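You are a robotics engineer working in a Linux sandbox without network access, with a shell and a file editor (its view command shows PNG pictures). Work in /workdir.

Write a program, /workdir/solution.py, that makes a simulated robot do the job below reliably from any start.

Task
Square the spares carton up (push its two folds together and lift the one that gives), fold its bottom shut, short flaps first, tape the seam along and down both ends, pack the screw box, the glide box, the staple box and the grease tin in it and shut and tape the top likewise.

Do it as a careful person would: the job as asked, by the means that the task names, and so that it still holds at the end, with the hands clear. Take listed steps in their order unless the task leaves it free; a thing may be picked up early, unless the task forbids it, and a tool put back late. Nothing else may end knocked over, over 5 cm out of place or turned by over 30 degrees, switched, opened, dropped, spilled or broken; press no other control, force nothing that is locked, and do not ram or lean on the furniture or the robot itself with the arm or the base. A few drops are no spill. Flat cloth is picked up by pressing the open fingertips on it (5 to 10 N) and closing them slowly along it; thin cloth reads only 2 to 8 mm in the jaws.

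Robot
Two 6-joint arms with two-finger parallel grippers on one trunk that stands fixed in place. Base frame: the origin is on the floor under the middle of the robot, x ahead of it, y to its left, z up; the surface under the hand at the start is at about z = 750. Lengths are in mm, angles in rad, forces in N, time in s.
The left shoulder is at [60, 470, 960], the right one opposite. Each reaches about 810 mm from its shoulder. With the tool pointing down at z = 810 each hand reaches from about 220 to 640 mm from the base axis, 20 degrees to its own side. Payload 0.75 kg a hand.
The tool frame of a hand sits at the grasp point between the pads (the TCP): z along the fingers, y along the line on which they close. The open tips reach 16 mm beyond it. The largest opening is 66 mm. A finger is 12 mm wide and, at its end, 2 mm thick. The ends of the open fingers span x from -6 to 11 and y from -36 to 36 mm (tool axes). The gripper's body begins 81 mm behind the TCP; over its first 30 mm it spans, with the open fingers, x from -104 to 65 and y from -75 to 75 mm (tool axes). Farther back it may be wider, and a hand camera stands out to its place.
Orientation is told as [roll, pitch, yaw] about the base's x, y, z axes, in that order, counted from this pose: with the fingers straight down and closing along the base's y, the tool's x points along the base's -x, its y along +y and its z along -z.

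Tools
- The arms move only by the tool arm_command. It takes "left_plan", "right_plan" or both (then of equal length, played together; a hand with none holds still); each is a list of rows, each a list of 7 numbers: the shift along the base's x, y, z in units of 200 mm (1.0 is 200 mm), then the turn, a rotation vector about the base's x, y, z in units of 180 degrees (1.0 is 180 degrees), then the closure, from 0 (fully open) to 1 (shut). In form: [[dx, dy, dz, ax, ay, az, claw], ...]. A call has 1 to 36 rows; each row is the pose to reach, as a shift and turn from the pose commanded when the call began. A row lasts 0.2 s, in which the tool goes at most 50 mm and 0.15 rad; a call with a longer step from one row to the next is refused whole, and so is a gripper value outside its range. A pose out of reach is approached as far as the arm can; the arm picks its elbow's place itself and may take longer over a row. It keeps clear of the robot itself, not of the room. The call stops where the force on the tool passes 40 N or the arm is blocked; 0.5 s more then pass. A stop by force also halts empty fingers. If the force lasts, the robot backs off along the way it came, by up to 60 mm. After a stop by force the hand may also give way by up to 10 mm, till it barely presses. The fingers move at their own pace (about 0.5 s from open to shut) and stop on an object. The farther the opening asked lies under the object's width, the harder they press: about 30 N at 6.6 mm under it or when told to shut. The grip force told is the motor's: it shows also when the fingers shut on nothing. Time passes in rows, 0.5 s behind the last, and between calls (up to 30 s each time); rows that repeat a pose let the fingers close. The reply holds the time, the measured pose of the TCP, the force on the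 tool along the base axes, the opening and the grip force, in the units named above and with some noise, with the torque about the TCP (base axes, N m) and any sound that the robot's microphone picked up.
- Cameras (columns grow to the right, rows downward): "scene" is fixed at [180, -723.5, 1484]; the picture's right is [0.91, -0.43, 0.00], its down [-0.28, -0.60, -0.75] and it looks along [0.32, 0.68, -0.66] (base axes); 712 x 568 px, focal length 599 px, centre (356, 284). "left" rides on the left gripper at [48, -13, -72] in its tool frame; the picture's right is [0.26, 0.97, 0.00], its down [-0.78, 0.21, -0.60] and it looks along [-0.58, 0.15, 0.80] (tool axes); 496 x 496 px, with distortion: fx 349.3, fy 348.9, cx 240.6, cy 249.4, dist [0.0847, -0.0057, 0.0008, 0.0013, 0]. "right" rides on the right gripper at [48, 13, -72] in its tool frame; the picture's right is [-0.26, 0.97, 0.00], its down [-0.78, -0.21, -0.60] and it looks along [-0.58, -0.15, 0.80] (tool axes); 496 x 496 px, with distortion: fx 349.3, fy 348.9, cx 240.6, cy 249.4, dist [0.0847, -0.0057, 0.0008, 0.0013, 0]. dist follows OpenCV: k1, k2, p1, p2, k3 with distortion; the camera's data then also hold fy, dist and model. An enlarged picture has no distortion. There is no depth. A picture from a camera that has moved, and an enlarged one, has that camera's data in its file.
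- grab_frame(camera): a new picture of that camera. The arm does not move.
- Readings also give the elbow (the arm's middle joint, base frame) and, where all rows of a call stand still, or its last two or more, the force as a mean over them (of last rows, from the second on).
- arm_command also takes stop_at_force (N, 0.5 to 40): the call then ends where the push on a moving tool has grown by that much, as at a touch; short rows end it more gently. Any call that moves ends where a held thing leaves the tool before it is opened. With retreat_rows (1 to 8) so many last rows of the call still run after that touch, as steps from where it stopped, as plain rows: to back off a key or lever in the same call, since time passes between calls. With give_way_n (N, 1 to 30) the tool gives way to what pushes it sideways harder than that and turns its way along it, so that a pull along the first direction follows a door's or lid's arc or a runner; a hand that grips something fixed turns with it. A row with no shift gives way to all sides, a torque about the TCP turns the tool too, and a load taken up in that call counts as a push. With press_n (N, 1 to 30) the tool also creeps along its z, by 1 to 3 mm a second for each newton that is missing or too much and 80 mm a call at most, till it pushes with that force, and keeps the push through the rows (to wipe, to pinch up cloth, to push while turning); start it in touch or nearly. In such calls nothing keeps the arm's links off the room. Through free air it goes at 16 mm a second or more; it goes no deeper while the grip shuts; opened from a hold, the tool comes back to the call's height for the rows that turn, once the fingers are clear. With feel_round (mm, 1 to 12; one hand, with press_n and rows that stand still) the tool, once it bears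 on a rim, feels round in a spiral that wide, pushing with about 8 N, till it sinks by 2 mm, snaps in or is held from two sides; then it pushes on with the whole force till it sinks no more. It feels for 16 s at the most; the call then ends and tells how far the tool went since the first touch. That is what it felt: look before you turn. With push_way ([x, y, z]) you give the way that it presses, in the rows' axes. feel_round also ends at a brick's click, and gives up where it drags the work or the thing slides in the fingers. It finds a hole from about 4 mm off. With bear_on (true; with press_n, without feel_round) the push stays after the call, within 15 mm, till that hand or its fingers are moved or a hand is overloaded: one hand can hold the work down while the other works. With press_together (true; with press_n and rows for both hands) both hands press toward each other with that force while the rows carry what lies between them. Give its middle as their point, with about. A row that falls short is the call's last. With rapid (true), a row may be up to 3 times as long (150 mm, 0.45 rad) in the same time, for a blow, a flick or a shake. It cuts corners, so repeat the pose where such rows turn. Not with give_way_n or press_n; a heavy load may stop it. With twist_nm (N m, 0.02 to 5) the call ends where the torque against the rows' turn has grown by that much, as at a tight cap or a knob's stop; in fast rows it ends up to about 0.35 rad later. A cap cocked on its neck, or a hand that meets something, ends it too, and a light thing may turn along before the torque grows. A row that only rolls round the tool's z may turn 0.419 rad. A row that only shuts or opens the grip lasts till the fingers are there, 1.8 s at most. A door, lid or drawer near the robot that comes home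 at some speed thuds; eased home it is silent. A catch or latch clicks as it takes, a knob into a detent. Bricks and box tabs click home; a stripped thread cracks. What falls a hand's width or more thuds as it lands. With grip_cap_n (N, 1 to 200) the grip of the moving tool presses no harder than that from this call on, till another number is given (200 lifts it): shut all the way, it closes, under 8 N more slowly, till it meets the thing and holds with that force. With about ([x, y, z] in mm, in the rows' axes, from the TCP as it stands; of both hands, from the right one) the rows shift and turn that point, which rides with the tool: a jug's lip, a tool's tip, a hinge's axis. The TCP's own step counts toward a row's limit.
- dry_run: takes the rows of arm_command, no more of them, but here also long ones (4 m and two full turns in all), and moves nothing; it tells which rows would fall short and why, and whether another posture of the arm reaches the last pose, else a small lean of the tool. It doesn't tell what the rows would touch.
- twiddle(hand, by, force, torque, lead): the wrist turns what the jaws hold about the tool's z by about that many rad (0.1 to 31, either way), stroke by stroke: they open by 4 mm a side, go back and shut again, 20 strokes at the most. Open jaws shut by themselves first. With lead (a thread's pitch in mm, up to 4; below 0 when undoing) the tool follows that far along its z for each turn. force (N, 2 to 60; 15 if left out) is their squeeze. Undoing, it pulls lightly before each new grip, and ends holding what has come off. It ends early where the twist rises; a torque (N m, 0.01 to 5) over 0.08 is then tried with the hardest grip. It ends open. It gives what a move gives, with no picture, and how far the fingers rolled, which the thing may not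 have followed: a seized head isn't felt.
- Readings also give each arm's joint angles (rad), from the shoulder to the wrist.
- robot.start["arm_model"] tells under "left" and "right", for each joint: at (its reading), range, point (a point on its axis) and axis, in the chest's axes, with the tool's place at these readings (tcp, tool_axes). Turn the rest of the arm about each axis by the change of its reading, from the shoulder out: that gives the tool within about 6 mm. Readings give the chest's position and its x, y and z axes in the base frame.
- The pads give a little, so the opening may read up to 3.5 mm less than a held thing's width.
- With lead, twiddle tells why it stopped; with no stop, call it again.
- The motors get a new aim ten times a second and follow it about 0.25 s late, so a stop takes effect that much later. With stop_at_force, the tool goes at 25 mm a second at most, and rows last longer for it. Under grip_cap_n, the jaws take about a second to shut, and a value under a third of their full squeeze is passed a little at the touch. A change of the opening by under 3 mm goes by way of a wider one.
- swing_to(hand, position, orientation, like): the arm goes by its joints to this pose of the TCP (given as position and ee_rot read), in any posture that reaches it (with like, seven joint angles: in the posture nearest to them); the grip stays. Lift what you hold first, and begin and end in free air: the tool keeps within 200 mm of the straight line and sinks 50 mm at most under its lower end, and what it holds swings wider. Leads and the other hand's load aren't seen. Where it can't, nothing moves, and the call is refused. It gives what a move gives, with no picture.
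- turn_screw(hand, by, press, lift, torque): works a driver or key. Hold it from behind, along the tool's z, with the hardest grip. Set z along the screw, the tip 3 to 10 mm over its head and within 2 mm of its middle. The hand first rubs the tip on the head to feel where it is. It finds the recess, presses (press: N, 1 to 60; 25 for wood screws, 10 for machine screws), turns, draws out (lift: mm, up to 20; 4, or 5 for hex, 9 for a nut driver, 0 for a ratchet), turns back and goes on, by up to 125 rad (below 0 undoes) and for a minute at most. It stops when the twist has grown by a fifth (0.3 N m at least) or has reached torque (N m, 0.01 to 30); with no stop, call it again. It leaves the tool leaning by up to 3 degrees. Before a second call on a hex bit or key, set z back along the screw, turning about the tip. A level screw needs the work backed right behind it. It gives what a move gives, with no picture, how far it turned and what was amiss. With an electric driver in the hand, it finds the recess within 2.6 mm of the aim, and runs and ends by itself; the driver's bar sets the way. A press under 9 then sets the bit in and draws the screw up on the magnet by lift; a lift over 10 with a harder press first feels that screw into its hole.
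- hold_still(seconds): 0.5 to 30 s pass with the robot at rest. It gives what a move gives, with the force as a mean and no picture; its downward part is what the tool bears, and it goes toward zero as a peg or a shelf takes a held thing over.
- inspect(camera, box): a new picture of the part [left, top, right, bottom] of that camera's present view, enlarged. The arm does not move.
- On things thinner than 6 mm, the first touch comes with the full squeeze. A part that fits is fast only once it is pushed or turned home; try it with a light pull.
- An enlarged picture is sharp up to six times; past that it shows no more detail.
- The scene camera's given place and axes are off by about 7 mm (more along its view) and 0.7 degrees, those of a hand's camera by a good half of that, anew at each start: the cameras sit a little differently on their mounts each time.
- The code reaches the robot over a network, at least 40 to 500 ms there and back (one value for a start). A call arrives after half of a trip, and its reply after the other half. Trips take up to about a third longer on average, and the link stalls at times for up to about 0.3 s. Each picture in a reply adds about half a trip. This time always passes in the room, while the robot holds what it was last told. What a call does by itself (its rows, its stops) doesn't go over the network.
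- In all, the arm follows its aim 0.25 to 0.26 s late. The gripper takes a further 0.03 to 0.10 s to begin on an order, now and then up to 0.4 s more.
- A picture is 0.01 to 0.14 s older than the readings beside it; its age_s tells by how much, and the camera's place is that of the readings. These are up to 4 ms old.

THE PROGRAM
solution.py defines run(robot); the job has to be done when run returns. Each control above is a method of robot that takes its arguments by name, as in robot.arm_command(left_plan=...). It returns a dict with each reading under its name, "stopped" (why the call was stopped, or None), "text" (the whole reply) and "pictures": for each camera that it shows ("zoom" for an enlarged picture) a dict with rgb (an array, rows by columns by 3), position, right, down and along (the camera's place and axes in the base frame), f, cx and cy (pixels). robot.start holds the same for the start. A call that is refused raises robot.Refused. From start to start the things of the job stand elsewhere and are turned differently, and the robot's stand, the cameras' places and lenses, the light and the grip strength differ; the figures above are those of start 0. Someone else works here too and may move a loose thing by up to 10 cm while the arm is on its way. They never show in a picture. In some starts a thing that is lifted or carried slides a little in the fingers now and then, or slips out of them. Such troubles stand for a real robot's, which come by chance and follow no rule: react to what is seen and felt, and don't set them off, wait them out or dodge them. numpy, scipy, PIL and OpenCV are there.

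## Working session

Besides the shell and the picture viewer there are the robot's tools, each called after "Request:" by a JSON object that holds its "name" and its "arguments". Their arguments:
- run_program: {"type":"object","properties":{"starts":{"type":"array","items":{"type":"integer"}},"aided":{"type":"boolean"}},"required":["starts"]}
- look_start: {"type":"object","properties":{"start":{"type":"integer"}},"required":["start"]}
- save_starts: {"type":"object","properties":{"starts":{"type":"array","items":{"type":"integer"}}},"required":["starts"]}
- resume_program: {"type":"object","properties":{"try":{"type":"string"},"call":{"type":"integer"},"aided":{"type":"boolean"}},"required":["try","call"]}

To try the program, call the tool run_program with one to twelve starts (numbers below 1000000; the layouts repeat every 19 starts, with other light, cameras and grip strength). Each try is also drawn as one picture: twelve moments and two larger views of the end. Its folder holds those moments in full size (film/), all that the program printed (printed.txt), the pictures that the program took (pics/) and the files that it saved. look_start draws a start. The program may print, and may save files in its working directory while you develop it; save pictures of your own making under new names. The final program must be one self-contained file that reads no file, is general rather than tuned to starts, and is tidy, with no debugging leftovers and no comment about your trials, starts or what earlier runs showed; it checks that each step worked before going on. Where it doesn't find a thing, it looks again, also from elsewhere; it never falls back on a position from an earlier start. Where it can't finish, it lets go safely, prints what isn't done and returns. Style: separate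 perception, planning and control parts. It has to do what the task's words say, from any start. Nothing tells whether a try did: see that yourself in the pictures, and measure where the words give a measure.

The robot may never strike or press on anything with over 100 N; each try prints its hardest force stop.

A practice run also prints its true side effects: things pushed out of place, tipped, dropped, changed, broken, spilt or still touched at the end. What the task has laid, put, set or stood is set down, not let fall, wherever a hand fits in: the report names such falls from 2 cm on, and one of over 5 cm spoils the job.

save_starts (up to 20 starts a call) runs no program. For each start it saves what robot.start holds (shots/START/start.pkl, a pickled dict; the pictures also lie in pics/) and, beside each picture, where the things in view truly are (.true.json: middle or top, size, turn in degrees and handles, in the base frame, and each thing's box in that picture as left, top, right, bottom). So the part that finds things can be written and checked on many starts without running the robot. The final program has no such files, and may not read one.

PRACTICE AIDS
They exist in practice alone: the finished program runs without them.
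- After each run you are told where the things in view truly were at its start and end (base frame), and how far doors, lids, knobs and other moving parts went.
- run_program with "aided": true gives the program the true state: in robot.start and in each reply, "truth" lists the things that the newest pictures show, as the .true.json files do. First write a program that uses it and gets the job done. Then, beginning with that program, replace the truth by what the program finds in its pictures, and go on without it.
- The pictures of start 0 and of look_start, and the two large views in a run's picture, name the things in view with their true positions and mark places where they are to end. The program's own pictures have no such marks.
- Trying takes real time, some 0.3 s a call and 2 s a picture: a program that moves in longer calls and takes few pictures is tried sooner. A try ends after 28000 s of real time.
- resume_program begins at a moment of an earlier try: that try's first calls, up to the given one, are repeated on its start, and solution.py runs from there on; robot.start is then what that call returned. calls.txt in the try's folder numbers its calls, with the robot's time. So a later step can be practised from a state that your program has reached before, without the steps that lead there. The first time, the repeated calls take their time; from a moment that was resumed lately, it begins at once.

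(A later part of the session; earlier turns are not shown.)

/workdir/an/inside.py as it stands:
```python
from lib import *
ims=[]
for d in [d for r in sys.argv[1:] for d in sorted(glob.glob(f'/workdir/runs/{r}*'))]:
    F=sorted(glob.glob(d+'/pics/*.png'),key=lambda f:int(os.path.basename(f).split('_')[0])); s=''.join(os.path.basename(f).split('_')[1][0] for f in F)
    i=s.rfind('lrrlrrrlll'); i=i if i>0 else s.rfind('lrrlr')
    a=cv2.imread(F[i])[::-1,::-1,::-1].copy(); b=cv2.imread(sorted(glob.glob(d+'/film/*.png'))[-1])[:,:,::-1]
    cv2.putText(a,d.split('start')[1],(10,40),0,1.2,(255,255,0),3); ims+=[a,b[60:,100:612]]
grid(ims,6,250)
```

Request:
{"name": "run_program", "arguments": {"starts": [183,184,185,186,187,188,189,190,191,192,193,194]}}

```text
start 183: the program ran to its end; ended at 1104 s after 572 calls; force stops 0; side effects: none; picture: runs/119_start183/film.png
truly, at the start (base frame, mm): spares carton middle [385.0, -47.0, 752.0], turned -100.0 degrees; screw box middle [371.0, 320.0, 772.0], turned 0.0 degrees; spares carton inside top [344.0, -39.0, 828.0], turned -100.0 degrees; glide box middle [463.0, 423.0, 783.0], turned 0.0 degrees; staple box middle [463.0, 321.0, 769.0], turned 0.0 degrees; grease tin middle [371.0, 424.0, 776.0], turned 0.0 degrees; spares carton left wall middle [391.0, -12.0, 758.0], turned to 2.0 degrees (shut 90.0, open 0.0); spares carton left bottom flap middle [310.0, 2.0, 758.0], turned to 0.0 degrees (shut 90.0, open 0.0); spares carton front bottom flap middle [300.0, -32.0, 752.0], turned to 0.0 degrees (shut 90.0, open 0.0); spares carton left top flap middle [472.0, -27.0, 758.0], turned to 0.0 degrees (shut 90.0, open 0.0); spares carton front top flap middle [470.0, -62.0, 752.0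], turned to 0.0 degrees (shut 90.0, open 0.0); spares carton back wall middle [358.0, -194.0, 761.0], turned to 178.0 degrees (shut 90.0, open 0.0); spares carton back bottom flap middle [273.0, -179.0, 761.0], turned to 0.0 degrees (shut 90.0, open 0.0); spares carton back top flap middle [443.0, -210.0, 761.0], turned to 0.0 degrees (shut 90.0, open 0.0); picking tray middle [416.0, 371.0, 758.0], turned 0.0 degrees; carton leaflet middle [720.0, -110.0, 963.0], turned -90.0 degrees
truly, at the end (base frame, mm): spares carton middle [399.0, -106.0, 800.0], turned -55.0 degrees; spares carton front top flap middle [367.0, -128.0, 848.0], turned to 90.3 degrees (shut 90.0, open 0.0)
truly, parts that move: spares carton left wall turns from 90 (shut) to 0 (open) degrees: 2 at the start, 2 to 135 on the way, 87.5 at the end; spares carton left bottom flap turns from 90 (shut) to 0 (open) degrees: 0 at the start, 0 to 156.1 on the way, 89.7 at the end; spares carton front bottom flap turns from 90 (shut) to 0 (open) degrees: 0 at the start, 0 to 90.3 on the way, 90 at the end; spares carton left top flap turns from 90 (shut) to 0 (open) degrees: 0 at the start, 0 to 92 on the way, 90 at the end; spares carton front top flap turns from 90 (shut) to 0 (open) degrees: 0 at the start, -41.7 to 90.3 on the way, 90.3 at the end; spares carton back wall turns from 90 (shut) to 0 (open) degrees: 178 at the start, 45 to 178 on the way, 92.5 at the end; spares carton back bottom flap turns from 90 (shut) to 0 (open) degrees: 0 at the start, 0 to 90.3 on the way, 90 at the end; spares carton back top flap turns from 90 (shut) to 0 (open) degrees: 0 at the start, -38.9 to 90.3 on the way, 90.1 at the end
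The carton is packed, shut and taped.

start 184: the program ran to its end; ended at 1188 s after 610 calls; force stops 1, the hardest at 40 N; side effects: none; picture: runs/119_start184/film.png
truly, at the start (base frame, mm): spares carton middle [434.0, -67.0, 752.0], turned -83.0 degrees; screw box middle [504.0, 346.0, 771.0], turned 114.0 degrees; spares carton inside top [392.0, -72.0, 828.0], turned -83.0 degrees; glide box middle [372.0, 388.0, 781.0], turned 114.0 degrees; staple box middle [465.0, 429.0, 768.0], turned 114.0 degrees; grease tin middle [409.0, 304.0, 774.0], turned 114.0 degrees; spares carton left bottom flap middle [348.0, -43.0, 758.0], turned to 0.0 degrees (shut 90.0, open 0.0); spares carton front bottom flap middle [348.0, -78.0, 752.0], turned to 0.0 degrees (shut 90.0, open 0.0); spares carton left wall middle [429.0, -32.0, 758.0], turned to 2.0 degrees (shut 90.0, open 0.0); spares carton back bottom flap middle [367.0, -227.0, 761.0], turned to 0.0 degrees (shut 90.0, open 0.0); spares carton left top flap middle [511.0, -22.0, 758.0], turned to 0.0 degrees (shut 90.0, open 0.0); picking tray middle [438.0, 367.0, 757.0], turned 114.0 degrees; spares carton front top flap middle [520.0, -56.0, 752.0], turned to 0.0 degrees (shut 90.0, open 0.0); spares carton back wall middle [453.0, -216.0, 761.0], turned to 178.0 degrees (shut 90.0, open 0.0); spares carton right bottom flap middle [375.0, -261.0, 754.0], turned to -0.0 degrees (shut 90.0, open 0.0); spares carton right wall middle [457.0, -251.0, 754.0], turned to 2.0 degrees (shut 90.0, open 0.0)
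truly, at the end (base frame, mm): spares carton middle [451.0, -101.0, 800.0], turned -54.0 degrees; spares carton right top flap middle [432.0, -209.0, 844.0], turned to 90.1 degrees (shut 90.0, open 0.0); spares carton back top flap middle [361.0, -173.0, 848.0], turned to 90.1 degrees (shut 90.0, open 0.0); spares carton front top flap middle [420.0, -123.0, 848.0], turned to 90.3 degrees (shut 90.0, open 0.0)
truly, parts that move: spares carton left bottom flap turns from 90 (shut) to 0 (open) degrees: 0 at the start, 0 to 157.8 on the way, 89.7 at the end; spares carton front bottom flap turns from 90 (shut) to 0 (open) degrees: 0 at the start, 0 to 90.3 on the way, 90 at the end; spares carton left wall turns from 90 (shut) to 0 (open) degrees: 2 at the start, 2 to 135 on the way, 87.4 at the end; spares carton back bottom flap turns from 90 (shut) to 0 (open) degrees: 0 at the start, 0 to 90.3 on the way, 90 at the end; spares carton left top flap turns from 90 (shut) to 0 (open) degrees: 0 at the start, 0 to 92.1 on the way, 90 at the end; spares carton front top flap turns from 90 (shut) to 0 (open) degrees: 0 at the start, -37.4 to 90.3 on the way, 90.3 at the end; spares carton back wall turns from 90 (shut) to 0 (open) degrees: 178 at the start, 45 to 178 on the way, 92.6 at the end; spares carton right bottom flap turns from 90 (shut) to 0 (open) degrees: -0 at the start, -0 to 158 on the way, 89.7 at the end
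Trouble on try 1 to tape the bottom: stopped in row 12 (right hand): the force on the tool passed its limit at 40 N (the readings are from after the stop); the commanded pose is now the measured one
The carton is packed, shut and taped.

start 185: the program ran to its end; ended at 1112 s after 565 calls; force stops 0; side effects: none; picture: runs/119_start185/film.png
truly, at the start (base frame, mm): spares carton middle [329.0, 0.0, 752.0], turned -90.0 degrees; screw box middle [259.0, 306.0, 771.0], turned 5.0 degrees; spares carton inside top [287.0, 0.0, 828.0], turned -90.0 degrees; glide box middle [342.0, 418.0, 781.0], turned 5.0 degrees; staple box middle [350.0, 316.0, 768.0], turned 5.0 degrees; grease tin middle [250.0, 410.0, 774.0], turned 5.0 degrees; spares carton left wall middle [330.0, 35.0, 758.0], turned to 2.0 degrees (shut 90.0, open 0.0); spares carton left top flap middle [412.0, 35.0, 758.0], turned to 0.0 degrees (shut 90.0, open 0.0); spares carton front top flap middle [416.0, 0.0, 752.0], turned to 0.0 degrees (shut 90.0, open 0.0); spares carton left bottom flap middle [247.0, 35.0, 758.0], turned to 0.0 degrees (shut 90.0, open 0.0); spares carton front bottom flap middle [243.0, 0.0, 752.0], turned to 0.0 degrees (shut 90.0, open 0.0); spares carton back wall middle [329.0, -150.0, 761.0], turned to 178.0 degrees (shut 90.0, open 0.0); spares carton back top flap middle [416.0, -150.0, 761.0], turned to 0.0 degrees (shut 90.0, open 0.0); picking tray middle [300.0, 362.0, 757.0], turned 5.0 degrees; spares carton back bottom flap middle [243.0, -150.0, 761.0], turned to 0.0 degrees (shut 90.0, open 0.0); cross-head screwdriver middle [566.0, 300.0, 764.0], turned -95.0 degrees
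truly, at the end (base frame, mm): spares carton middle [390.0, -96.0, 800.0], turned -54.0 degrees; carton leaflet middle [670.0, -110.0, 963.0], turned -90.0 degrees
truly, parts that move: spares carton left wall turns from 90 (shut) to 0 (open) degrees: 2 at the start, 2 to 135 on the way, 87.5 at the end; spares carton left top flap turns from 90 (shut) to 0 (open) degrees: 0 at the start, 0 to 92 on the way, 90 at the end; spares carton front top flap turns from 90 (shut) to 0 (open) degrees: 0 at the start, -41.1 to 90.3 on the way, 90.3 at the end; spares carton left bottom flap turns from 90 (shut) to 0 (open) degrees: 0 at the start, 0 to 162.5 on the way, 89.7 at the end; spares carton front bottom flap turns from 90 (shut) to 0 (open) degrees: 0 at the start, 0 to 90.4 on the way, 90 at the end; spares carton back wall turns from 90 (shut) to 0 (open) degrees: 178 at the start, 45 to 178 on the way, 92.5 at the end; spares carton back top flap turns from 90 (shut) to 0 (open) degrees: 0 at the start, -42.1 to 90.3 on the way, 90.1 at the end; spares carton back bottom flap turns from 90 (shut) to 0 (open) degrees: 0 at the start, 0 to 90.4 on the way, 90 at the end
The carton is packed, shut and taped.

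start 186: the program ran to its end; ended at 1124 s after 574 calls; force stops 0; side effects: none; picture: runs/119_start186/film.png
truly, at the start (base frame, mm): spares carton middle [362.0, -162.0, 752.0], turned -89.0 degrees; screw box middle [354.0, 271.0, 771.0], turned -167.0 degrees; spares carton inside top [320.0, -164.0, 828.0], turned -89.0 degrees; glide box middle [288.0, 149.0, 781.0], turned -167.0 degrees; staple box middle [265.0, 248.0, 768.0], turned -167.0 degrees; grease tin middle [378.0, 170.0, 774.0], turned -167.0 degrees; spares carton left wall middle [361.0, -127.0, 758.0], turned to 2.0 degrees (shut 90.0, open 0.0); spares carton back wall middle [366.0, -312.0, 761.0], turned to 178.0 degrees (shut 90.0, open 0.0); spares carton front bottom flap middle [276.0, -165.0, 752.0], turned to 0.0 degrees (shut 90.0, open 0.0); spares carton front top flap middle [448.0, -160.0, 752.0], turned to 0.0 degrees (shut 90.0, open 0.0); spares carton left bottom flap middle [278.0, -129.0, 758.0], turned to 0.0 degrees (shut 90.0, open 0.0); spares carton left top flap middle [443.0, -125.0, 758.0], turned to 0.0 degrees (shut 90.0, open 0.0); spares carton back bottom flap middle [279.0, -315.0, 761.0], turned to 0.0 degrees (shut 90.0, open 0.0); spares carton back top flap middle [452.0, -310.0, 761.0], turned to 0.0 degrees (shut 90.0, open 0.0); spares carton right wall middle [367.0, -348.0, 754.0], turned to 2.0 degrees (shut 90.0, open 0.0); spares carton right bottom flap middle [284.0, -350.0, 754.0], turned to -0.0 degrees (shut 90.0, open 0.0)
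truly, at the end (base frame, mm): spares carton middle [388.0, -100.0, 800.0], turned -54.0 degrees; carton leaflet middle [670.0, -260.0, 963.0], turned -90.0 degrees; spares carton right top flap middle [369.0, -208.0, 844.0], turned to 90.1 degrees (shut 90.0, open 0.0); spares carton front top flap middle [357.0, -122.0, 848.0], turned to 90.3 degrees (shut 90.0, open 0.0); spares carton back top flap middle [298.0, -172.0, 848.0], turned to 90.1 degrees (shut 90.0, open 0.0)
truly, parts that move: spares carton left wall turns from 90 (shut) to 0 (open) degrees: 2 at the start, 2 to 135 on the way, 87.5 at the end; spares carton back wall turns from 90 (shut) to 0 (open) degrees: 178 at the start, 45 to 178 on the way, 92.5 at the end; spares carton front bottom flap turns from 90 (shut) to 0 (open) degrees: 0 at the start, 0 to 90.3 on the way, 90 at the end; spares carton front top flap turns from 90 (shut) to 0 (open) degrees: 0 at the start, -45.1 to 90.3 on the way, 90.3 at the end; spares carton left bottom flap turns from 90 (shut) to 0 (open) degrees: 0 at the start, 0 to 158.3 on the way, 89.7 at the end; spares carton left top flap turns from 90 (shut) to 0 (open) degrees: 0 at the start, 0 to 92 on the way, 90 at the end; spares carton back bottom flap turns from 90 (shut) to 0 (open) degrees: 0 at the start, 0 to 90.3 on the way, 90 at the end; spares carton back top flap turns from 90 (shut) to 0 (open) degrees: 0 at the start, -40.8 to 90.3 on the way, 90.1 at the end
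The carton is packed, shut and taped.

start 187: the program ran to its end; ended at 1221 s after 590 calls; force stops 0; side effects: none; picture: runs/119_start187/film.png
truly, at the start (base frame, mm): spares carton middle [421.0, -57.0, 752.0], turned -90.0 degrees; screw box middle [372.0, 225.0, 771.0], turned 2.0 degrees; spares carton inside top [379.0, -57.0, 828.0], turned -90.0 degrees; glide box middle [460.0, 333.0, 781.0], turned 2.0 degrees; staple box middle [464.0, 231.0, 768.0], turned 2.0 degrees; grease tin middle [368.0, 329.0, 774.0], turned 2.0 degrees; picking tray middle [416.0, 279.0, 757.0], turned 2.0 degrees; spares carton left bottom flap middle [338.0, -22.0, 758.0], turned to 0.0 degrees (shut 90.0, open 0.0); spares carton front bottom flap middle [335.0, -57.0, 752.0], turned to 0.0 degrees (shut 90.0, open 0.0); spares carton back bottom flap middle [335.0, -207.0, 761.0], turned to 0.0 degrees (shut 90.0, open 0.0); cross-head screwdriver middle [666.0, 200.0, 764.0], turned -95.0 degrees; spares carton left wall middle [421.0, -22.0, 758.0], turned to 2.0 degrees (shut 90.0, open 0.0); spares carton right bottom flap middle [339.0, -242.0, 754.0], turned to -0.0 degrees (shut 90.0, open 0.0); spares carton back wall middle [421.0, -207.0, 761.0], turned to 178.0 degrees (shut 90.0, open 0.0); screw middle [636.0, 24.0, 821.0], turned -90.0 degrees; spares carton right wall middle [421.0, -242.0, 754.0], turned to 2.0 degrees (shut 90.0, open 0.0)
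truly, at the end (base frame, mm): spares carton middle [440.0, -99.0, 800.0], turned -53.0 degrees; spares carton right top flap middle [425.0, -206.0, 844.0], turned to 90.1 degrees (shut 90.0, open 0.0); spares carton back top flap middle [351.0, -172.0, 848.0], turned to 90.1 degrees (shut 90.0, open 0.0); spares carton front top flap middle [410.0, -122.0, 848.0], turned to 90.3 degrees (shut 90.0, open 0.0)
truly, parts that move: spares carton left bottom flap turns from 90 (shut) to 0 (open) degrees: 0 at the start, 0 to 158 on the way, 89.7 at the end; spares carton front bottom flap turns from 90 (shut) to 0 (open) degrees: 0 at the start, 0 to 90.3 on the way, 90 at the end; spares carton back bottom flap turns from 90 (shut) to 0 (open) degrees: 0 at the start, 0 to 90.3 on the way, 90 at the end; spares carton left wall turns from 90 (shut) to 0 (open) degrees: 2 at the start, 2 to 135 on the way, 88.6 at the end; spares carton right bottom flap turns from 90 (shut) to 0 (open) degrees: -0 at the start, -0 to 158.4 on the way, 89.7 at the end; spares carton back wall turns from 90 (shut) to 0 (open) degrees: 178 at the start, 45 to 178 on the way, 91.4 at the end; spares carton right wall turns from 90 (shut) to 0 (open) degrees: 2 at the start, 2 to 135 on the way, 88.6 at the end; spares carton left top flap turns from 90 (shut) to 0 (open) degrees: 0 at the start, 0 to 92.1 on the way, 90 at the end
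Trouble on try 1 to pack the screw box: stopped in row 8 (left hand): the held thing left the tool; the commanded pose is now the measured one
The carton is packed, shut and taped.

start 188: the program ran to its end; ended at 1163 s after 572 calls; force stops 0; side effects: none; picture: runs/119_start188/film.png
truly, at the start (base frame, mm): spares carton middle [379.0, -100.0, 752.0], turned -90.0 degrees; screw box middle [328.0, 226.0, 771.0], turned -90.0 degrees; spares carton inside top [337.0, -100.0, 828.0], turned -90.0 degrees; glide box middle [432.0, 134.0, 781.0], turned -90.0 degrees; staple box middle [330.0, 134.0, 768.0], turned -90.0 degrees; grease tin middle [432.0, 226.0, 774.0], turned -90.0 degrees; spares carton back wall middle [380.0, -250.0, 761.0], turned to 178.0 degrees (shut 90.0, open 0.0); spares carton left wall middle [379.0, -65.0, 758.0], turned to 2.0 degrees (shut 90.0, open 0.0); spares carton front top flap middle [466.0, -100.0, 752.0], turned to 0.0 degrees (shut 90.0, open 0.0); spares carton back top flap middle [466.0, -250.0, 761.0], turned to 0.0 degrees (shut 90.0, open 0.0); spares carton front bottom flap middle [293.0, -100.0, 752.0], turned to 0.0 degrees (shut 90.0, open 0.0); spares carton left top flap middle [462.0, -65.0, 758.0], turned to 0.0 degrees (shut 90.0, open 0.0); spares carton back bottom flap middle [293.0, -250.0, 761.0], turned to 0.0 degrees (shut 90.0, open 0.0); spares carton left bottom flap middle [297.0, -65.0, 758.0], turned to 0.0 degrees (shut 90.0, open 0.0); spares carton right wall middle [380.0, -285.0, 754.0], turned to 2.0 degrees (shut 90.0, open 0.0); spares carton right bottom flap middle [297.0, -285.0, 754.0], turned to -0.0 degrees (shut 90.0, open 0.0)
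truly, at the end (base frame, mm): spares carton middle [395.0, -106.0, 800.0], turned -55.0 degrees; spares carton front top flap middle [363.0, -128.0, 848.0], turned to 90.3 degrees (shut 90.0, open 0.0); spares carton back top flap middle [303.0, -177.0, 848.0], turned to 90.1 degrees (shut 90.0, open 0.0)
truly, parts that move: spares carton back wall turns from 90 (shut) to 0 (open) degrees: 178 at the start, 45 to 178 on the way, 92.5 at the end; spares carton left wall turns from 90 (shut) to 0 (open) degrees: 2 at the start, 2 to 135 on the way, 87.5 at the end; spares carton front top flap turns from 90 (shut) to 0 (open) degrees: 0 at the start, -41.4 to 90.3 on the way, 90.3 at the end; spares carton back top flap turns from 90 (shut) to 0 (open) degrees: 0 at the start, -39.1 to 90.3 on the way, 90.1 at the end; spares carton front bottom flap turns from 90 (shut) to 0 (open) degrees: 0 at the start, 0 to 90.3 on the way, 90 at the end; spares carton left top flap turns from 90 (shut) to 0 (open) degrees: 0 at the start, 0 to 92.1 on the way, 90 at the end; spares carton back bottom flap turns from 90 (shut) to 0 (open) degrees: 0 at the start, 0 to 90.3 on the way, 90 at the end; spares carton left bottom flap turns from 90 (shut) to 0 (open) degrees: 0 at the start, 0 to 159.7 on the way, 89.7 at the end
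The carton is packed, shut and taped.

start 189: the program ran to its end; ended at 1278 s after 613 calls; force stops 0; side effects: none; picture: runs/119_start189/film.png
truly, at the start (base frame, mm): spares carton middle [404.0, -136.0, 752.0], turned -107.0 degrees; screw box middle [449.0, 282.0, 771.0], turned 109.0 degrees; spares carton inside top [363.0, -124.0, 828.0], turned -107.0 degrees; glide box middle [321.0, 334.0, 781.0], turned 109.0 degrees; staple box middle [417.0, 368.0, 768.0], turned 110.0 degrees; grease tin middle [351.0, 247.0, 774.0], turned 109.0 degrees; picking tray middle [385.0, 308.0, 757.0], turned 109.0 degrees; spares carton left bottom flap middle [336.0, -78.0, 758.0], turned to 0.0 degrees (shut 90.0, open 0.0); spares carton front bottom flap middle [321.0, -110.0, 752.0], turned to 0.0 degrees (shut 90.0, open 0.0); spares carton left wall middle [414.0, -103.0, 758.0], turned to 2.0 degrees (shut 90.0, open 0.0); screw middle [586.0, 24.0, 821.0], turned -90.0 degrees; spares carton back bottom flap middle [276.0, -253.0, 761.0], turned to 0.0 degrees (shut 90.0, open 0.0); spares carton left top flap middle [493.0, -128.0, 758.0], turned to 0.0 degrees (shut 90.0, open 0.0); cross-head screwdriver middle [616.0, 200.0, 764.0], turned -95.0 degrees; spares carton back wall middle [359.0, -279.0, 761.0], turned to 178.0 degrees (shut 90.0, open 0.0); spares carton right bottom flap middle [269.0, -288.0, 754.0], turned to -0.0 degrees (shut 90.0, open 0.0)
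truly, at the end (base frame, mm): spares carton middle [418.0, -100.0, 800.0], turned -53.0 degrees; spares carton right top flap middle [401.0, -208.0, 844.0], turned to 90.1 degrees (shut 90.0, open 0.0); spares carton back top flap middle [329.0, -174.0, 848.0], turned to 90.0 degrees (shut 90.0, open 0.0); spares carton front top flap middle [388.0, -123.0, 848.0], turned to 90.3 degrees (shut 90.0, open 0.0)
truly, parts that move: spares carton left bottom flap turns from 90 (shut) to 0 (open) degrees: 0 at the start, 0 to 160.8 on the way, 89.7 at the end; spares carton front bottom flap turns from 90 (shut) to 0 (open) degrees: 0 at the start, 0 to 90.3 on the way, 90 at the end; spares carton left wall turns from 90 (shut) to 0 (open) degrees: 2 at the start, 2 to 135 on the way, 87.6 at the end; spares carton back bottom flap turns from 90 (shut) to 0 (open) degrees: 0 at the start, 0 to 90.3 on the way, 90 at the end; spares carton left top flap turns from 90 (shut) to 0 (open) degrees: 0 at the start, 0 to 92 on the way, 90 at the end; spares carton back wall turns from 90 (shut) to 0 (open) degrees: 178 at the start, 45 to 178 on the way, 92.4 at the end; spares carton right bottom flap turns from 90 (shut) to 0 (open) degrees: -0 at the start, -0 to 161.5 on the way, 89.7 at the end; spares carton back top flap turns from 90 (shut) to 0 (open) degrees: 0 at the start, -39.7 to 90.3 on the way, 90 at the end
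Trouble on try 1 to tape the top: stopped in row 1 (right hand): the held thing left the tool; the commanded pose is now the measured one
The carton is packed, shut and taped.

start 190: the program ran to its end; ended at 1123 s after 581 calls; force stops 0; side effects: none; picture: runs/119_start190/film.png
truly, at the start (base frame, mm): spares carton middle [442.0, -150.0, 752.0], turned -101.0 degrees; screw box middle [449.0, 157.0, 771.0], turned 64.0 degrees; spares carton inside top [401.0, -142.0, 828.0], turned -101.0 degrees; glide box middle [397.0, 285.0, 781.0], turned 64.0 degrees; staple box middle [488.0, 240.0, 768.0], turned 64.0 degrees; grease tin middle [356.0, 202.0, 774.0], turned 64.0 degrees; picking tray middle [423.0, 221.0, 757.0], turned 64.0 degrees; spares carton left bottom flap middle [368.0, -100.0, 758.0], turned to 0.0 degrees (shut 90.0, open 0.0); spares carton front bottom flap middle [357.0, -133.0, 752.0], turned to 0.0 degrees (shut 90.0, open 0.0); spares carton left wall middle [449.0, -115.0, 758.0], turned to 2.0 degrees (shut 90.0, open 0.0); spares carton back bottom flap middle [328.0, -281.0, 761.0], turned to 0.0 degrees (shut 90.0, open 0.0); spares carton right bottom flap middle [326.0, -316.0, 754.0], turned to -0.0 degrees (shut 90.0, open 0.0); spares carton back wall middle [413.0, -297.0, 761.0], turned to 178.0 degrees (shut 90.0, open 0.0); spares carton left top flap middle [530.0, -131.0, 758.0], turned to 0.0 degrees (shut 90.0, open 0.0); spares carton front top flap middle [527.0, -166.0, 752.0], turned to 0.0 degrees (shut 90.0, open 0.0); screw middle [636.0, -26.0, 821.0], turned -90.0 degrees
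truly, at the end (base frame, mm): spares carton middle [443.0, -107.0, 800.0], turned -55.0 degrees; spares carton right top flap middle [423.0, -215.0, 844.0], turned to 90.0 degrees (shut 90.0, open 0.0); spares carton back top flap middle [352.0, -179.0, 848.0], turned to 90.1 degrees (shut 90.0, open 0.0); spares carton front top flap middle [412.0, -129.0, 848.0], turned to 90.3 degrees (shut 90.0, open 0.0)
truly, parts that move: spares carton left bottom flap turns from 90 (shut) to 0 (open) degrees: 0 at the start, 0 to 161.4 on the way, 89.7 at the end; spares carton front bottom flap turns from 90 (shut) to 0 (open) degrees: 0 at the start, 0 to 90.3 on the way, 90 at the end; spares carton left wall turns from 90 (shut) to 0 (open) degrees: 2 at the start, 2 to 135 on the way, 87.5 at the end; spares carton back bottom flap turns from 90 (shut) to 0 (open) degrees: 0 at the start, 0 to 90.3 on the way, 90 at the end; spares carton right bottom flap turns from 90 (shut) to 0 (open) degrees: -0 at the start, -0 to 159.2 on the way, 89.7 at the end; spares carton back wall turns from 90 (shut) to 0 (open) degrees: 178 at the start, 45 to 178 on the way, 92.5 at the end; spares carton left top flap turns from 90 (shut) to 0 (open) degrees: 0 at the start, 0 to 92 on the way, 90 at the end; spares carton front top flap turns from 90 (shut) to 0 (open) degrees: 0 at the start, -43.9 to 90.3 on the way, 90.3 at the end
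The carton is packed, shut and taped.

start 191: the program ran to its end; ended at 1138 s after 575 calls; force stops 0; side effects: none; picture: runs/119_start191/film.png
truly, at the start (base frame, mm): spares carton middle [429.0, -150.0, 752.0], turned -90.0 degrees; screw box middle [361.0, 214.0, 771.0], turned -26.0 degrees; spares carton inside top [387.0, -150.0, 828.0], turned -90.0 degrees; glide box middle [489.0, 268.0, 781.0], turned -26.0 degrees; staple box middle [445.0, 176.0, 768.0], turned -26.0 degrees; grease tin middle [406.0, 308.0, 774.0], turned -26.0 degrees; spares carton left bottom flap middle [347.0, -115.0, 758.0], turned to 0.0 degrees (shut 90.0, open 0.0); spares carton front bottom flap middle [343.0, -150.0, 752.0], turned to 0.0 degrees (shut 90.0, open 0.0); spares carton left wall middle [429.0, -115.0, 758.0], turned to 2.0 degrees (shut 90.0, open 0.0); spares carton back bottom flap middle [343.0, -300.0, 761.0], turned to 0.0 degrees (shut 90.0, open 0.0); spares carton left top flap middle [512.0, -115.0, 758.0], turned to 0.0 degrees (shut 90.0, open 0.0); spares carton front top flap middle [516.0, -150.0, 752.0], turned to 0.0 degrees (shut 90.0, open 0.0); spares carton back wall middle [429.0, -300.0, 761.0], turned to 178.0 degrees (shut 90.0, open 0.0); spares carton right bottom flap middle [347.0, -335.0, 754.0], turned to -0.0 degrees (shut 90.0, open 0.0); spares carton right wall middle [429.0, -335.0, 754.0], turned to 2.0 degrees (shut 90.0, open 0.0); spares carton back top flap middle [516.0, -300.0, 761.0], turned to 0.0 degrees (shut 90.0, open 0.0)
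truly, at the end (base frame, mm): spares carton middle [445.0, -99.0, 800.0], turned -54.0 degrees; spares carton right top flap middle [428.0, -207.0, 844.0], turned to 90.1 degrees (shut 90.0, open 0.0); spares carton back top flap middle [356.0, -172.0, 848.0], turned to 90.1 degrees (shut 90.0, open 0.0); spares carton front top flap middle [414.0, -121.0, 848.0], turned to 90.3 degrees (shut 90.0, open 0.0)
truly, parts that move: spares carton left bottom flap turns from 90 (shut) to 0 (open) degrees: 0 at the start, 0 to 158.9 on the way, 89.7 at the end; spares carton front bottom flap turns from 90 (shut) to 0 (open) degrees: 0 at the start, 0 to 90.3 on the way, 90 at the end; spares carton left wall turns from 90 (shut) to 0 (open) degrees: 2 at the start, 2 to 135 on the way, 87.5 at the end; spares carton back bottom flap turns from 90 (shut) to 0 (open) degrees: 0 at the start, 0 to 90.3 on the way, 90 at the end; spares carton left top flap turns from 90 (shut) to 0 (open) degrees: 0 at the start, 0 to 92 on the way, 90 at the end; spares carton front top flap turns from 90 (shut) to 0 (open) degrees: 0 at the start, -40.5 to 90.3 on the way, 90.3 at the end; spares carton back wall turns from 90 (shut) to 0 (open) degrees: 178 at the start, 45 to 178 on the way, 92.5 at the end; spares carton right bottom flap turns from 90 (shut) to 0 (open) degrees: -0 at the start, -0 to 159.9 on the way, 89.7 at the end
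The carton is packed, shut and taped.

start 192: the program ran to its end; ended at 1121 s after 575 calls; force stops 0; side effects: none; picture: runs/119_start192/film.png
truly, at the start (base frame, mm): spares carton middle [341.0, 27.0, 752.0], turned -91.0 degrees; screw box middle [327.0, 243.0, 771.0], turned -12.0 degrees; spares carton inside top [298.0, 28.0, 828.0], turned -91.0 degrees; glide box middle [438.0, 325.0, 781.0], turned -12.0 degrees; staple box middle [417.0, 226.0, 768.0], turned -12.0 degrees; grease tin middle [348.0, 344.0, 774.0], turned -12.0 degrees; spares carton left wall middle [341.0, 62.0, 758.0], turned to 2.0 degrees (shut 90.0, open 0.0); spares carton back wall middle [337.0, -123.0, 761.0], turned to 178.0 degrees (shut 90.0, open 0.0); spares carton front top flap middle [427.0, 25.0, 752.0], turned to 0.0 degrees (shut 90.0, open 0.0); spares carton left top flap middle [424.0, 60.0, 758.0], turned to 0.0 degrees (shut 90.0, open 0.0); spares carton front bottom flap middle [254.0, 29.0, 752.0], turned to 0.0 degrees (shut 90.0, open 0.0); spares carton left bottom flap middle [259.0, 64.0, 758.0], turned to 0.0 degrees (shut 90.0, open 0.0); spares carton back top flap middle [424.0, -125.0, 761.0], turned to 0.0 degrees (shut 90.0, open 0.0); spares carton back bottom flap middle [251.0, -121.0, 761.0], turned to 0.0 degrees (shut 90.0, open 0.0); picking tray middle [382.0, 284.0, 757.0], turned -12.0 degrees; cross-head screwdriver middle [616.0, 300.0, 764.0], turned -95.0 degrees
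truly, at the end (base frame, mm): spares carton middle [388.0, -102.0, 800.0], turned -55.0 degrees
truly, parts that move: spares carton left wall turns from 90 (shut) to 0 (open) degrees: 2 at the start, 2 to 135 on the way, 87.5 at the end; spares carton back wall turns from 90 (shut) to 0 (open) degrees: 178 at the start, 45 to 178 on the way, 92.5 at the end; spares carton front top flap turns from 90 (shut) to 0 (open) degrees: 0 at the start, -34.8 to 90.3 on the way, 90.3 at the end; spares carton left top flap turns from 90 (shut) to 0 (open) degrees: 0 at the start, 0 to 92 on the way, 90 at the end; spares carton front bottom flap turns from 90 (shut) to 0 (open) degrees: 0 at the start, 0 to 90.3 on the way, 90 at the end; spares carton left bottom flap turns from 90 (shut) to 0 (open) degrees: 0 at the start, 0 to 159.1 on the way, 89.7 at the end; spares carton back top flap turns from 90 (shut) to 0 (open) degrees: 0 at the start, -42.3 to 90.3 on the way, 90.1 at the end; spares carton back bottom flap turns from 90 (shut) to 0 (open) degrees: 0 at the start, 0 to 90.3 on the way, 90 at the end
The carton is packed, shut and taped.

start 193: the program ran to its end; ended at 1129 s after 576 calls; force stops 0; side effects: none; picture: runs/119_start193/film.png
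truly, at the start (base frame, mm): spares carton middle [350.0, -94.0, 752.0], turned -89.0 degrees; screw box middle [410.0, 369.0, 771.0], turned -161.0 degrees; spares carton inside top [308.0, -95.0, 828.0], turned -89.0 degrees; glide box middle [358.0, 240.0, 781.0], turned -161.0 degrees; staple box middle [324.0, 336.0, 768.0], turned -161.0 degrees; grease tin middle [445.0, 270.0, 774.0], turned -161.0 degrees; picking tray middle [384.0, 304.0, 757.0], turned -161.0 degrees; spares carton left bottom flap middle [267.0, -61.0, 758.0], turned to 0.0 degrees (shut 90.0, open 0.0); spares carton left wall middle [349.0, -59.0, 758.0], turned to 2.0 degrees (shut 90.0, open 0.0); spares carton front bottom flap middle [264.0, -96.0, 752.0], turned to 0.0 degrees (shut 90.0, open 0.0); spares carton left top flap middle [432.0, -57.0, 758.0], turned to 0.0 degrees (shut 90.0, open 0.0); screw middle [586.0, 24.0, 821.0], turned -90.0 degrees; spares carton front top flap middle [436.0, -92.0, 752.0], turned to 0.0 degrees (shut 90.0, open 0.0); cross-head screwdriver middle [616.0, 200.0, 764.0], turned -95.0 degrees; spares carton back bottom flap middle [268.0, -246.0, 761.0], turned to 0.0 degrees (shut 90.0, open 0.0); spares carton back wall middle [354.0, -244.0, 761.0], turned to 178.0 degrees (shut 90.0, open 0.0)
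truly, at the end (base frame, mm): spares carton middle [387.0, -104.0, 800.0], turned -55.0 degrees; spares carton right top flap middle [367.0, -211.0, 844.0], turned to 90.3 degrees (shut 90.0, open 0.0); spares carton front top flap middle [356.0, -126.0, 848.0], turned to 90.3 degrees (shut 90.0, open 0.0)
truly, parts that move: spares carton left bottom flap turns from 90 (shut) to 0 (open) degrees: 0 at the start, 0 to 159 on the way, 89.7 at the end; spares carton left wall turns from 90 (shut) to 0 (open) degrees: 2 at the start, 2 to 135 on the way, 88 at the end; spares carton front bottom flap turns from 90 (shut) to 0 (open) degrees: 0 at the start, 0 to 90.3 on the way, 90 at the end; spares carton left top flap turns from 90 (shut) to 0 (open) degrees: 0 at the start, 0 to 92 on the way, 90 at the end; spares carton front top flap turns from 90 (shut) to 0 (open) degrees: 0 at the start, -38.4 to 90.3 on the way, 90.3 at the end; spares carton back bottom flap turns from 90 (shut) to 0 (open) degrees: 0 at the start, 0 to 90.3 on the way, 90 at the end; spares carton back wall turns from 90 (shut) to 0 (open) degrees: 178 at the start, 45 to 178 on the way, 92 at the end; spares carton back top flap turns from 90 (shut) to 0 (open) degrees: 0 at the start, -41 to 90.3 on the way, 90.1 at the end
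The carton is packed, shut and taped.

start 194: the program ran to its end; ended at 1311 s after 573 calls; force stops 0; side effects: none; picture: runs/119_start194/film.png
truly, at the start (base frame, mm): spares carton middle [407.0, -150.0, 752.0], turned -100.0 degrees; screw box middle [355.0, 193.0, 771.0], turned -11.0 degrees; spares carton inside top [365.0, -143.0, 828.0], turned -100.0 degrees; glide box middle [465.0, 278.0, 781.0], turned -11.0 degrees; staple box middle [446.0, 178.0, 768.0], turned -11.0 degrees; grease tin middle [375.0, 296.0, 774.0], turned -11.0 degrees; spares carton left bottom flap middle [332.0, -101.0, 758.0], turned to 0.0 degrees (shut 90.0, open 0.0); spares carton front bottom flap middle [322.0, -135.0, 752.0], turned to 0.0 degrees (shut 90.0, open 0.0); spares carton left wall middle [413.0, -116.0, 758.0], turned to 2.0 degrees (shut 90.0, open 0.0); spares carton back bottom flap middle [295.0, -282.0, 761.0], turned to 0.0 degrees (shut 90.0, open 0.0); spares carton back wall middle [379.0, -298.0, 761.0], turned to 178.0 degrees (shut 90.0, open 0.0); spares carton left top flap middle [494.0, -131.0, 758.0], turned to 0.0 degrees (shut 90.0, open 0.0); spares carton front top flap middle [492.0, -166.0, 752.0], turned to 0.0 degrees (shut 90.0, open 0.0); spares carton right bottom flap middle [292.0, -317.0, 754.0], turned to -0.0 degrees (shut 90.0, open 0.0); spares carton right wall middle [373.0, -332.0, 754.0], turned to 2.0 degrees (shut 90.0, open 0.0); picking tray middle [410.0, 236.0, 757.0], turned -11.0 degrees
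truly, at the end (base frame, mm): spares carton middle [424.0, -99.0, 800.0], turned -54.0 degrees; spares carton right top flap middle [406.0, -207.0, 844.0], turned to 90.2 degrees (shut 90.0, open 0.0); spares carton back top flap middle [335.0, -172.0, 848.0], turned to 90.0 degrees (shut 90.0, open 0.0); spares carton front top flap middle [393.0, -121.0, 848.0], turned to 90.3 degrees (shut 90.0, open 0.0)
truly, parts that move: spares carton left bottom flap turns from 90 (shut) to 0 (open) degrees: 0 at the start, 0 to 155.8 on the way, 89.7 at the end; spares carton front bottom flap turns from 90 (shut) to 0 (open) degrees: 0 at the start, 0 to 90.3 on the way, 90 at the end; spares carton left wall turns from 90 (shut) to 0 (open) degrees: 2 at the start, 2 to 135 on the way, 87.5 at the end; spares carton back bottom flap turns from 90 (shut) to 0 (open) degrees: 0 at the start, 0 to 90.3 on the way, 90 at the end; spares carton back wall turns from 90 (shut) to 0 (open) degrees: 178 at the start, 45 to 178 on the way, 92.5 at the end; spares carton left top flap turns from 90 (shut) to 0 (open) degrees: 0 at the start, 0 to 92.1 on the way, 90 at the end; spares carton front top flap turns from 90 (shut) to 0 (open) degrees: 0 at the start, -38.7 to 90.3 on the way, 90.3 at the end; spares carton right bottom flap turns from 90 (shut) to 0 (open) degrees: -0 at the start, -0 to 159 on the way, 89.7 at the end
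The carton is packed, shut and taped.
```

```bash
cd /workdir; ./py an/final.py 119 && python3 -c "
import cv2; a=cv2.imread('view/a.png'); cv2.imwrite('view/tapes119.png',cv2.resize(a,None,fx=.7,fy=.7,interpolation=cv2.INTER_AREA))" && ./py an/inside.py 119 && cp view/a.png view/inside119.png; sed -n 128,175p runs/119_start184/calls.txt | sed 's/ s arm_command//' | tr '\n' ';'; echo; ls runs/119_start184/pics/*.png | xargs -n1 basename | sort -n | sed -n 30,52p | tr '\n' ' '
```

```text
119_start183 ['[1. 1. 1.]', '[1. 1. 1.]']
119_start184 ['[1. 1. 1.]', '[1. 1. 1.]']
119_start185 ['[1. 1. 1.]', '[1. 1. 1.]']
119_start186 ['[1. 1. 1.]', '[1. 1. 1.]']
119_start187 ['[1. 1. 1.]', '[1. 1. 1.]']
119_start188 ['[1. 1. 1.]', '[1. 1. 1.]']
119_start189 ['[1. 1. 1.]', '[1. 1. 1.]']
119_start190 ['[1. 1. 1.]', '[1. 1. 1.]']
119_start191 ['[1. 1. 1.]', '[1. 1. 1.]']
119_start192 ['[1. 1. 1.]', '[1. 1. 1.]']
119_start193 ['[1. 1. 1.]', '[1. 1. 1.]']
119_start194 ['[1. 1. 1.]', '[1. 1. 1.]']
128 264.4;129 265.2;130 266.0;131 268.1;132 271.8;133 271.8 s grab_frame;134 271.9 s grab_frame;135 278.2;136 278.2 s grab_frame;137 285.2;138 287.5;139 287.6 s grab_frame;140 289.1;141 290.1;142 294.1;143 296.9;144 298.4;145 300.6;146 301.4 s swing_to;147 303.0;148 303.8;149 304.6 s swing_to;150 307.4;151 307.5 s grab_frame;152 310.3;153 310.4 s grab_frame;154 315.5;155 317.7;156 318.9;157 320.0;158 321.2;159 324.4;160 326.6;161 327.8;162 329.0;163 336.0;164 337.9;165 343.2;166 343.2 s grab_frame;167 343.3 s grab_frame;168 349.3;169 349.3 s grab_frame;170 356.3;171 358.7;172 358.7 s grab_frame;173 360.2;174 361.2;175 365.4;
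137_left.png 138_right.png 161_left.png 162_right.png 164_right.png 168_right.png 181_left.png 183_left.png 198_left.png 199_right.png 201_right.png 205_right.png 215_left.png 217_left.png 219_left.png 254_left.png 256_left.png 268_left.png 269_right.png 272_right.png 291_left.png 292_right.png 311_left.png 
```

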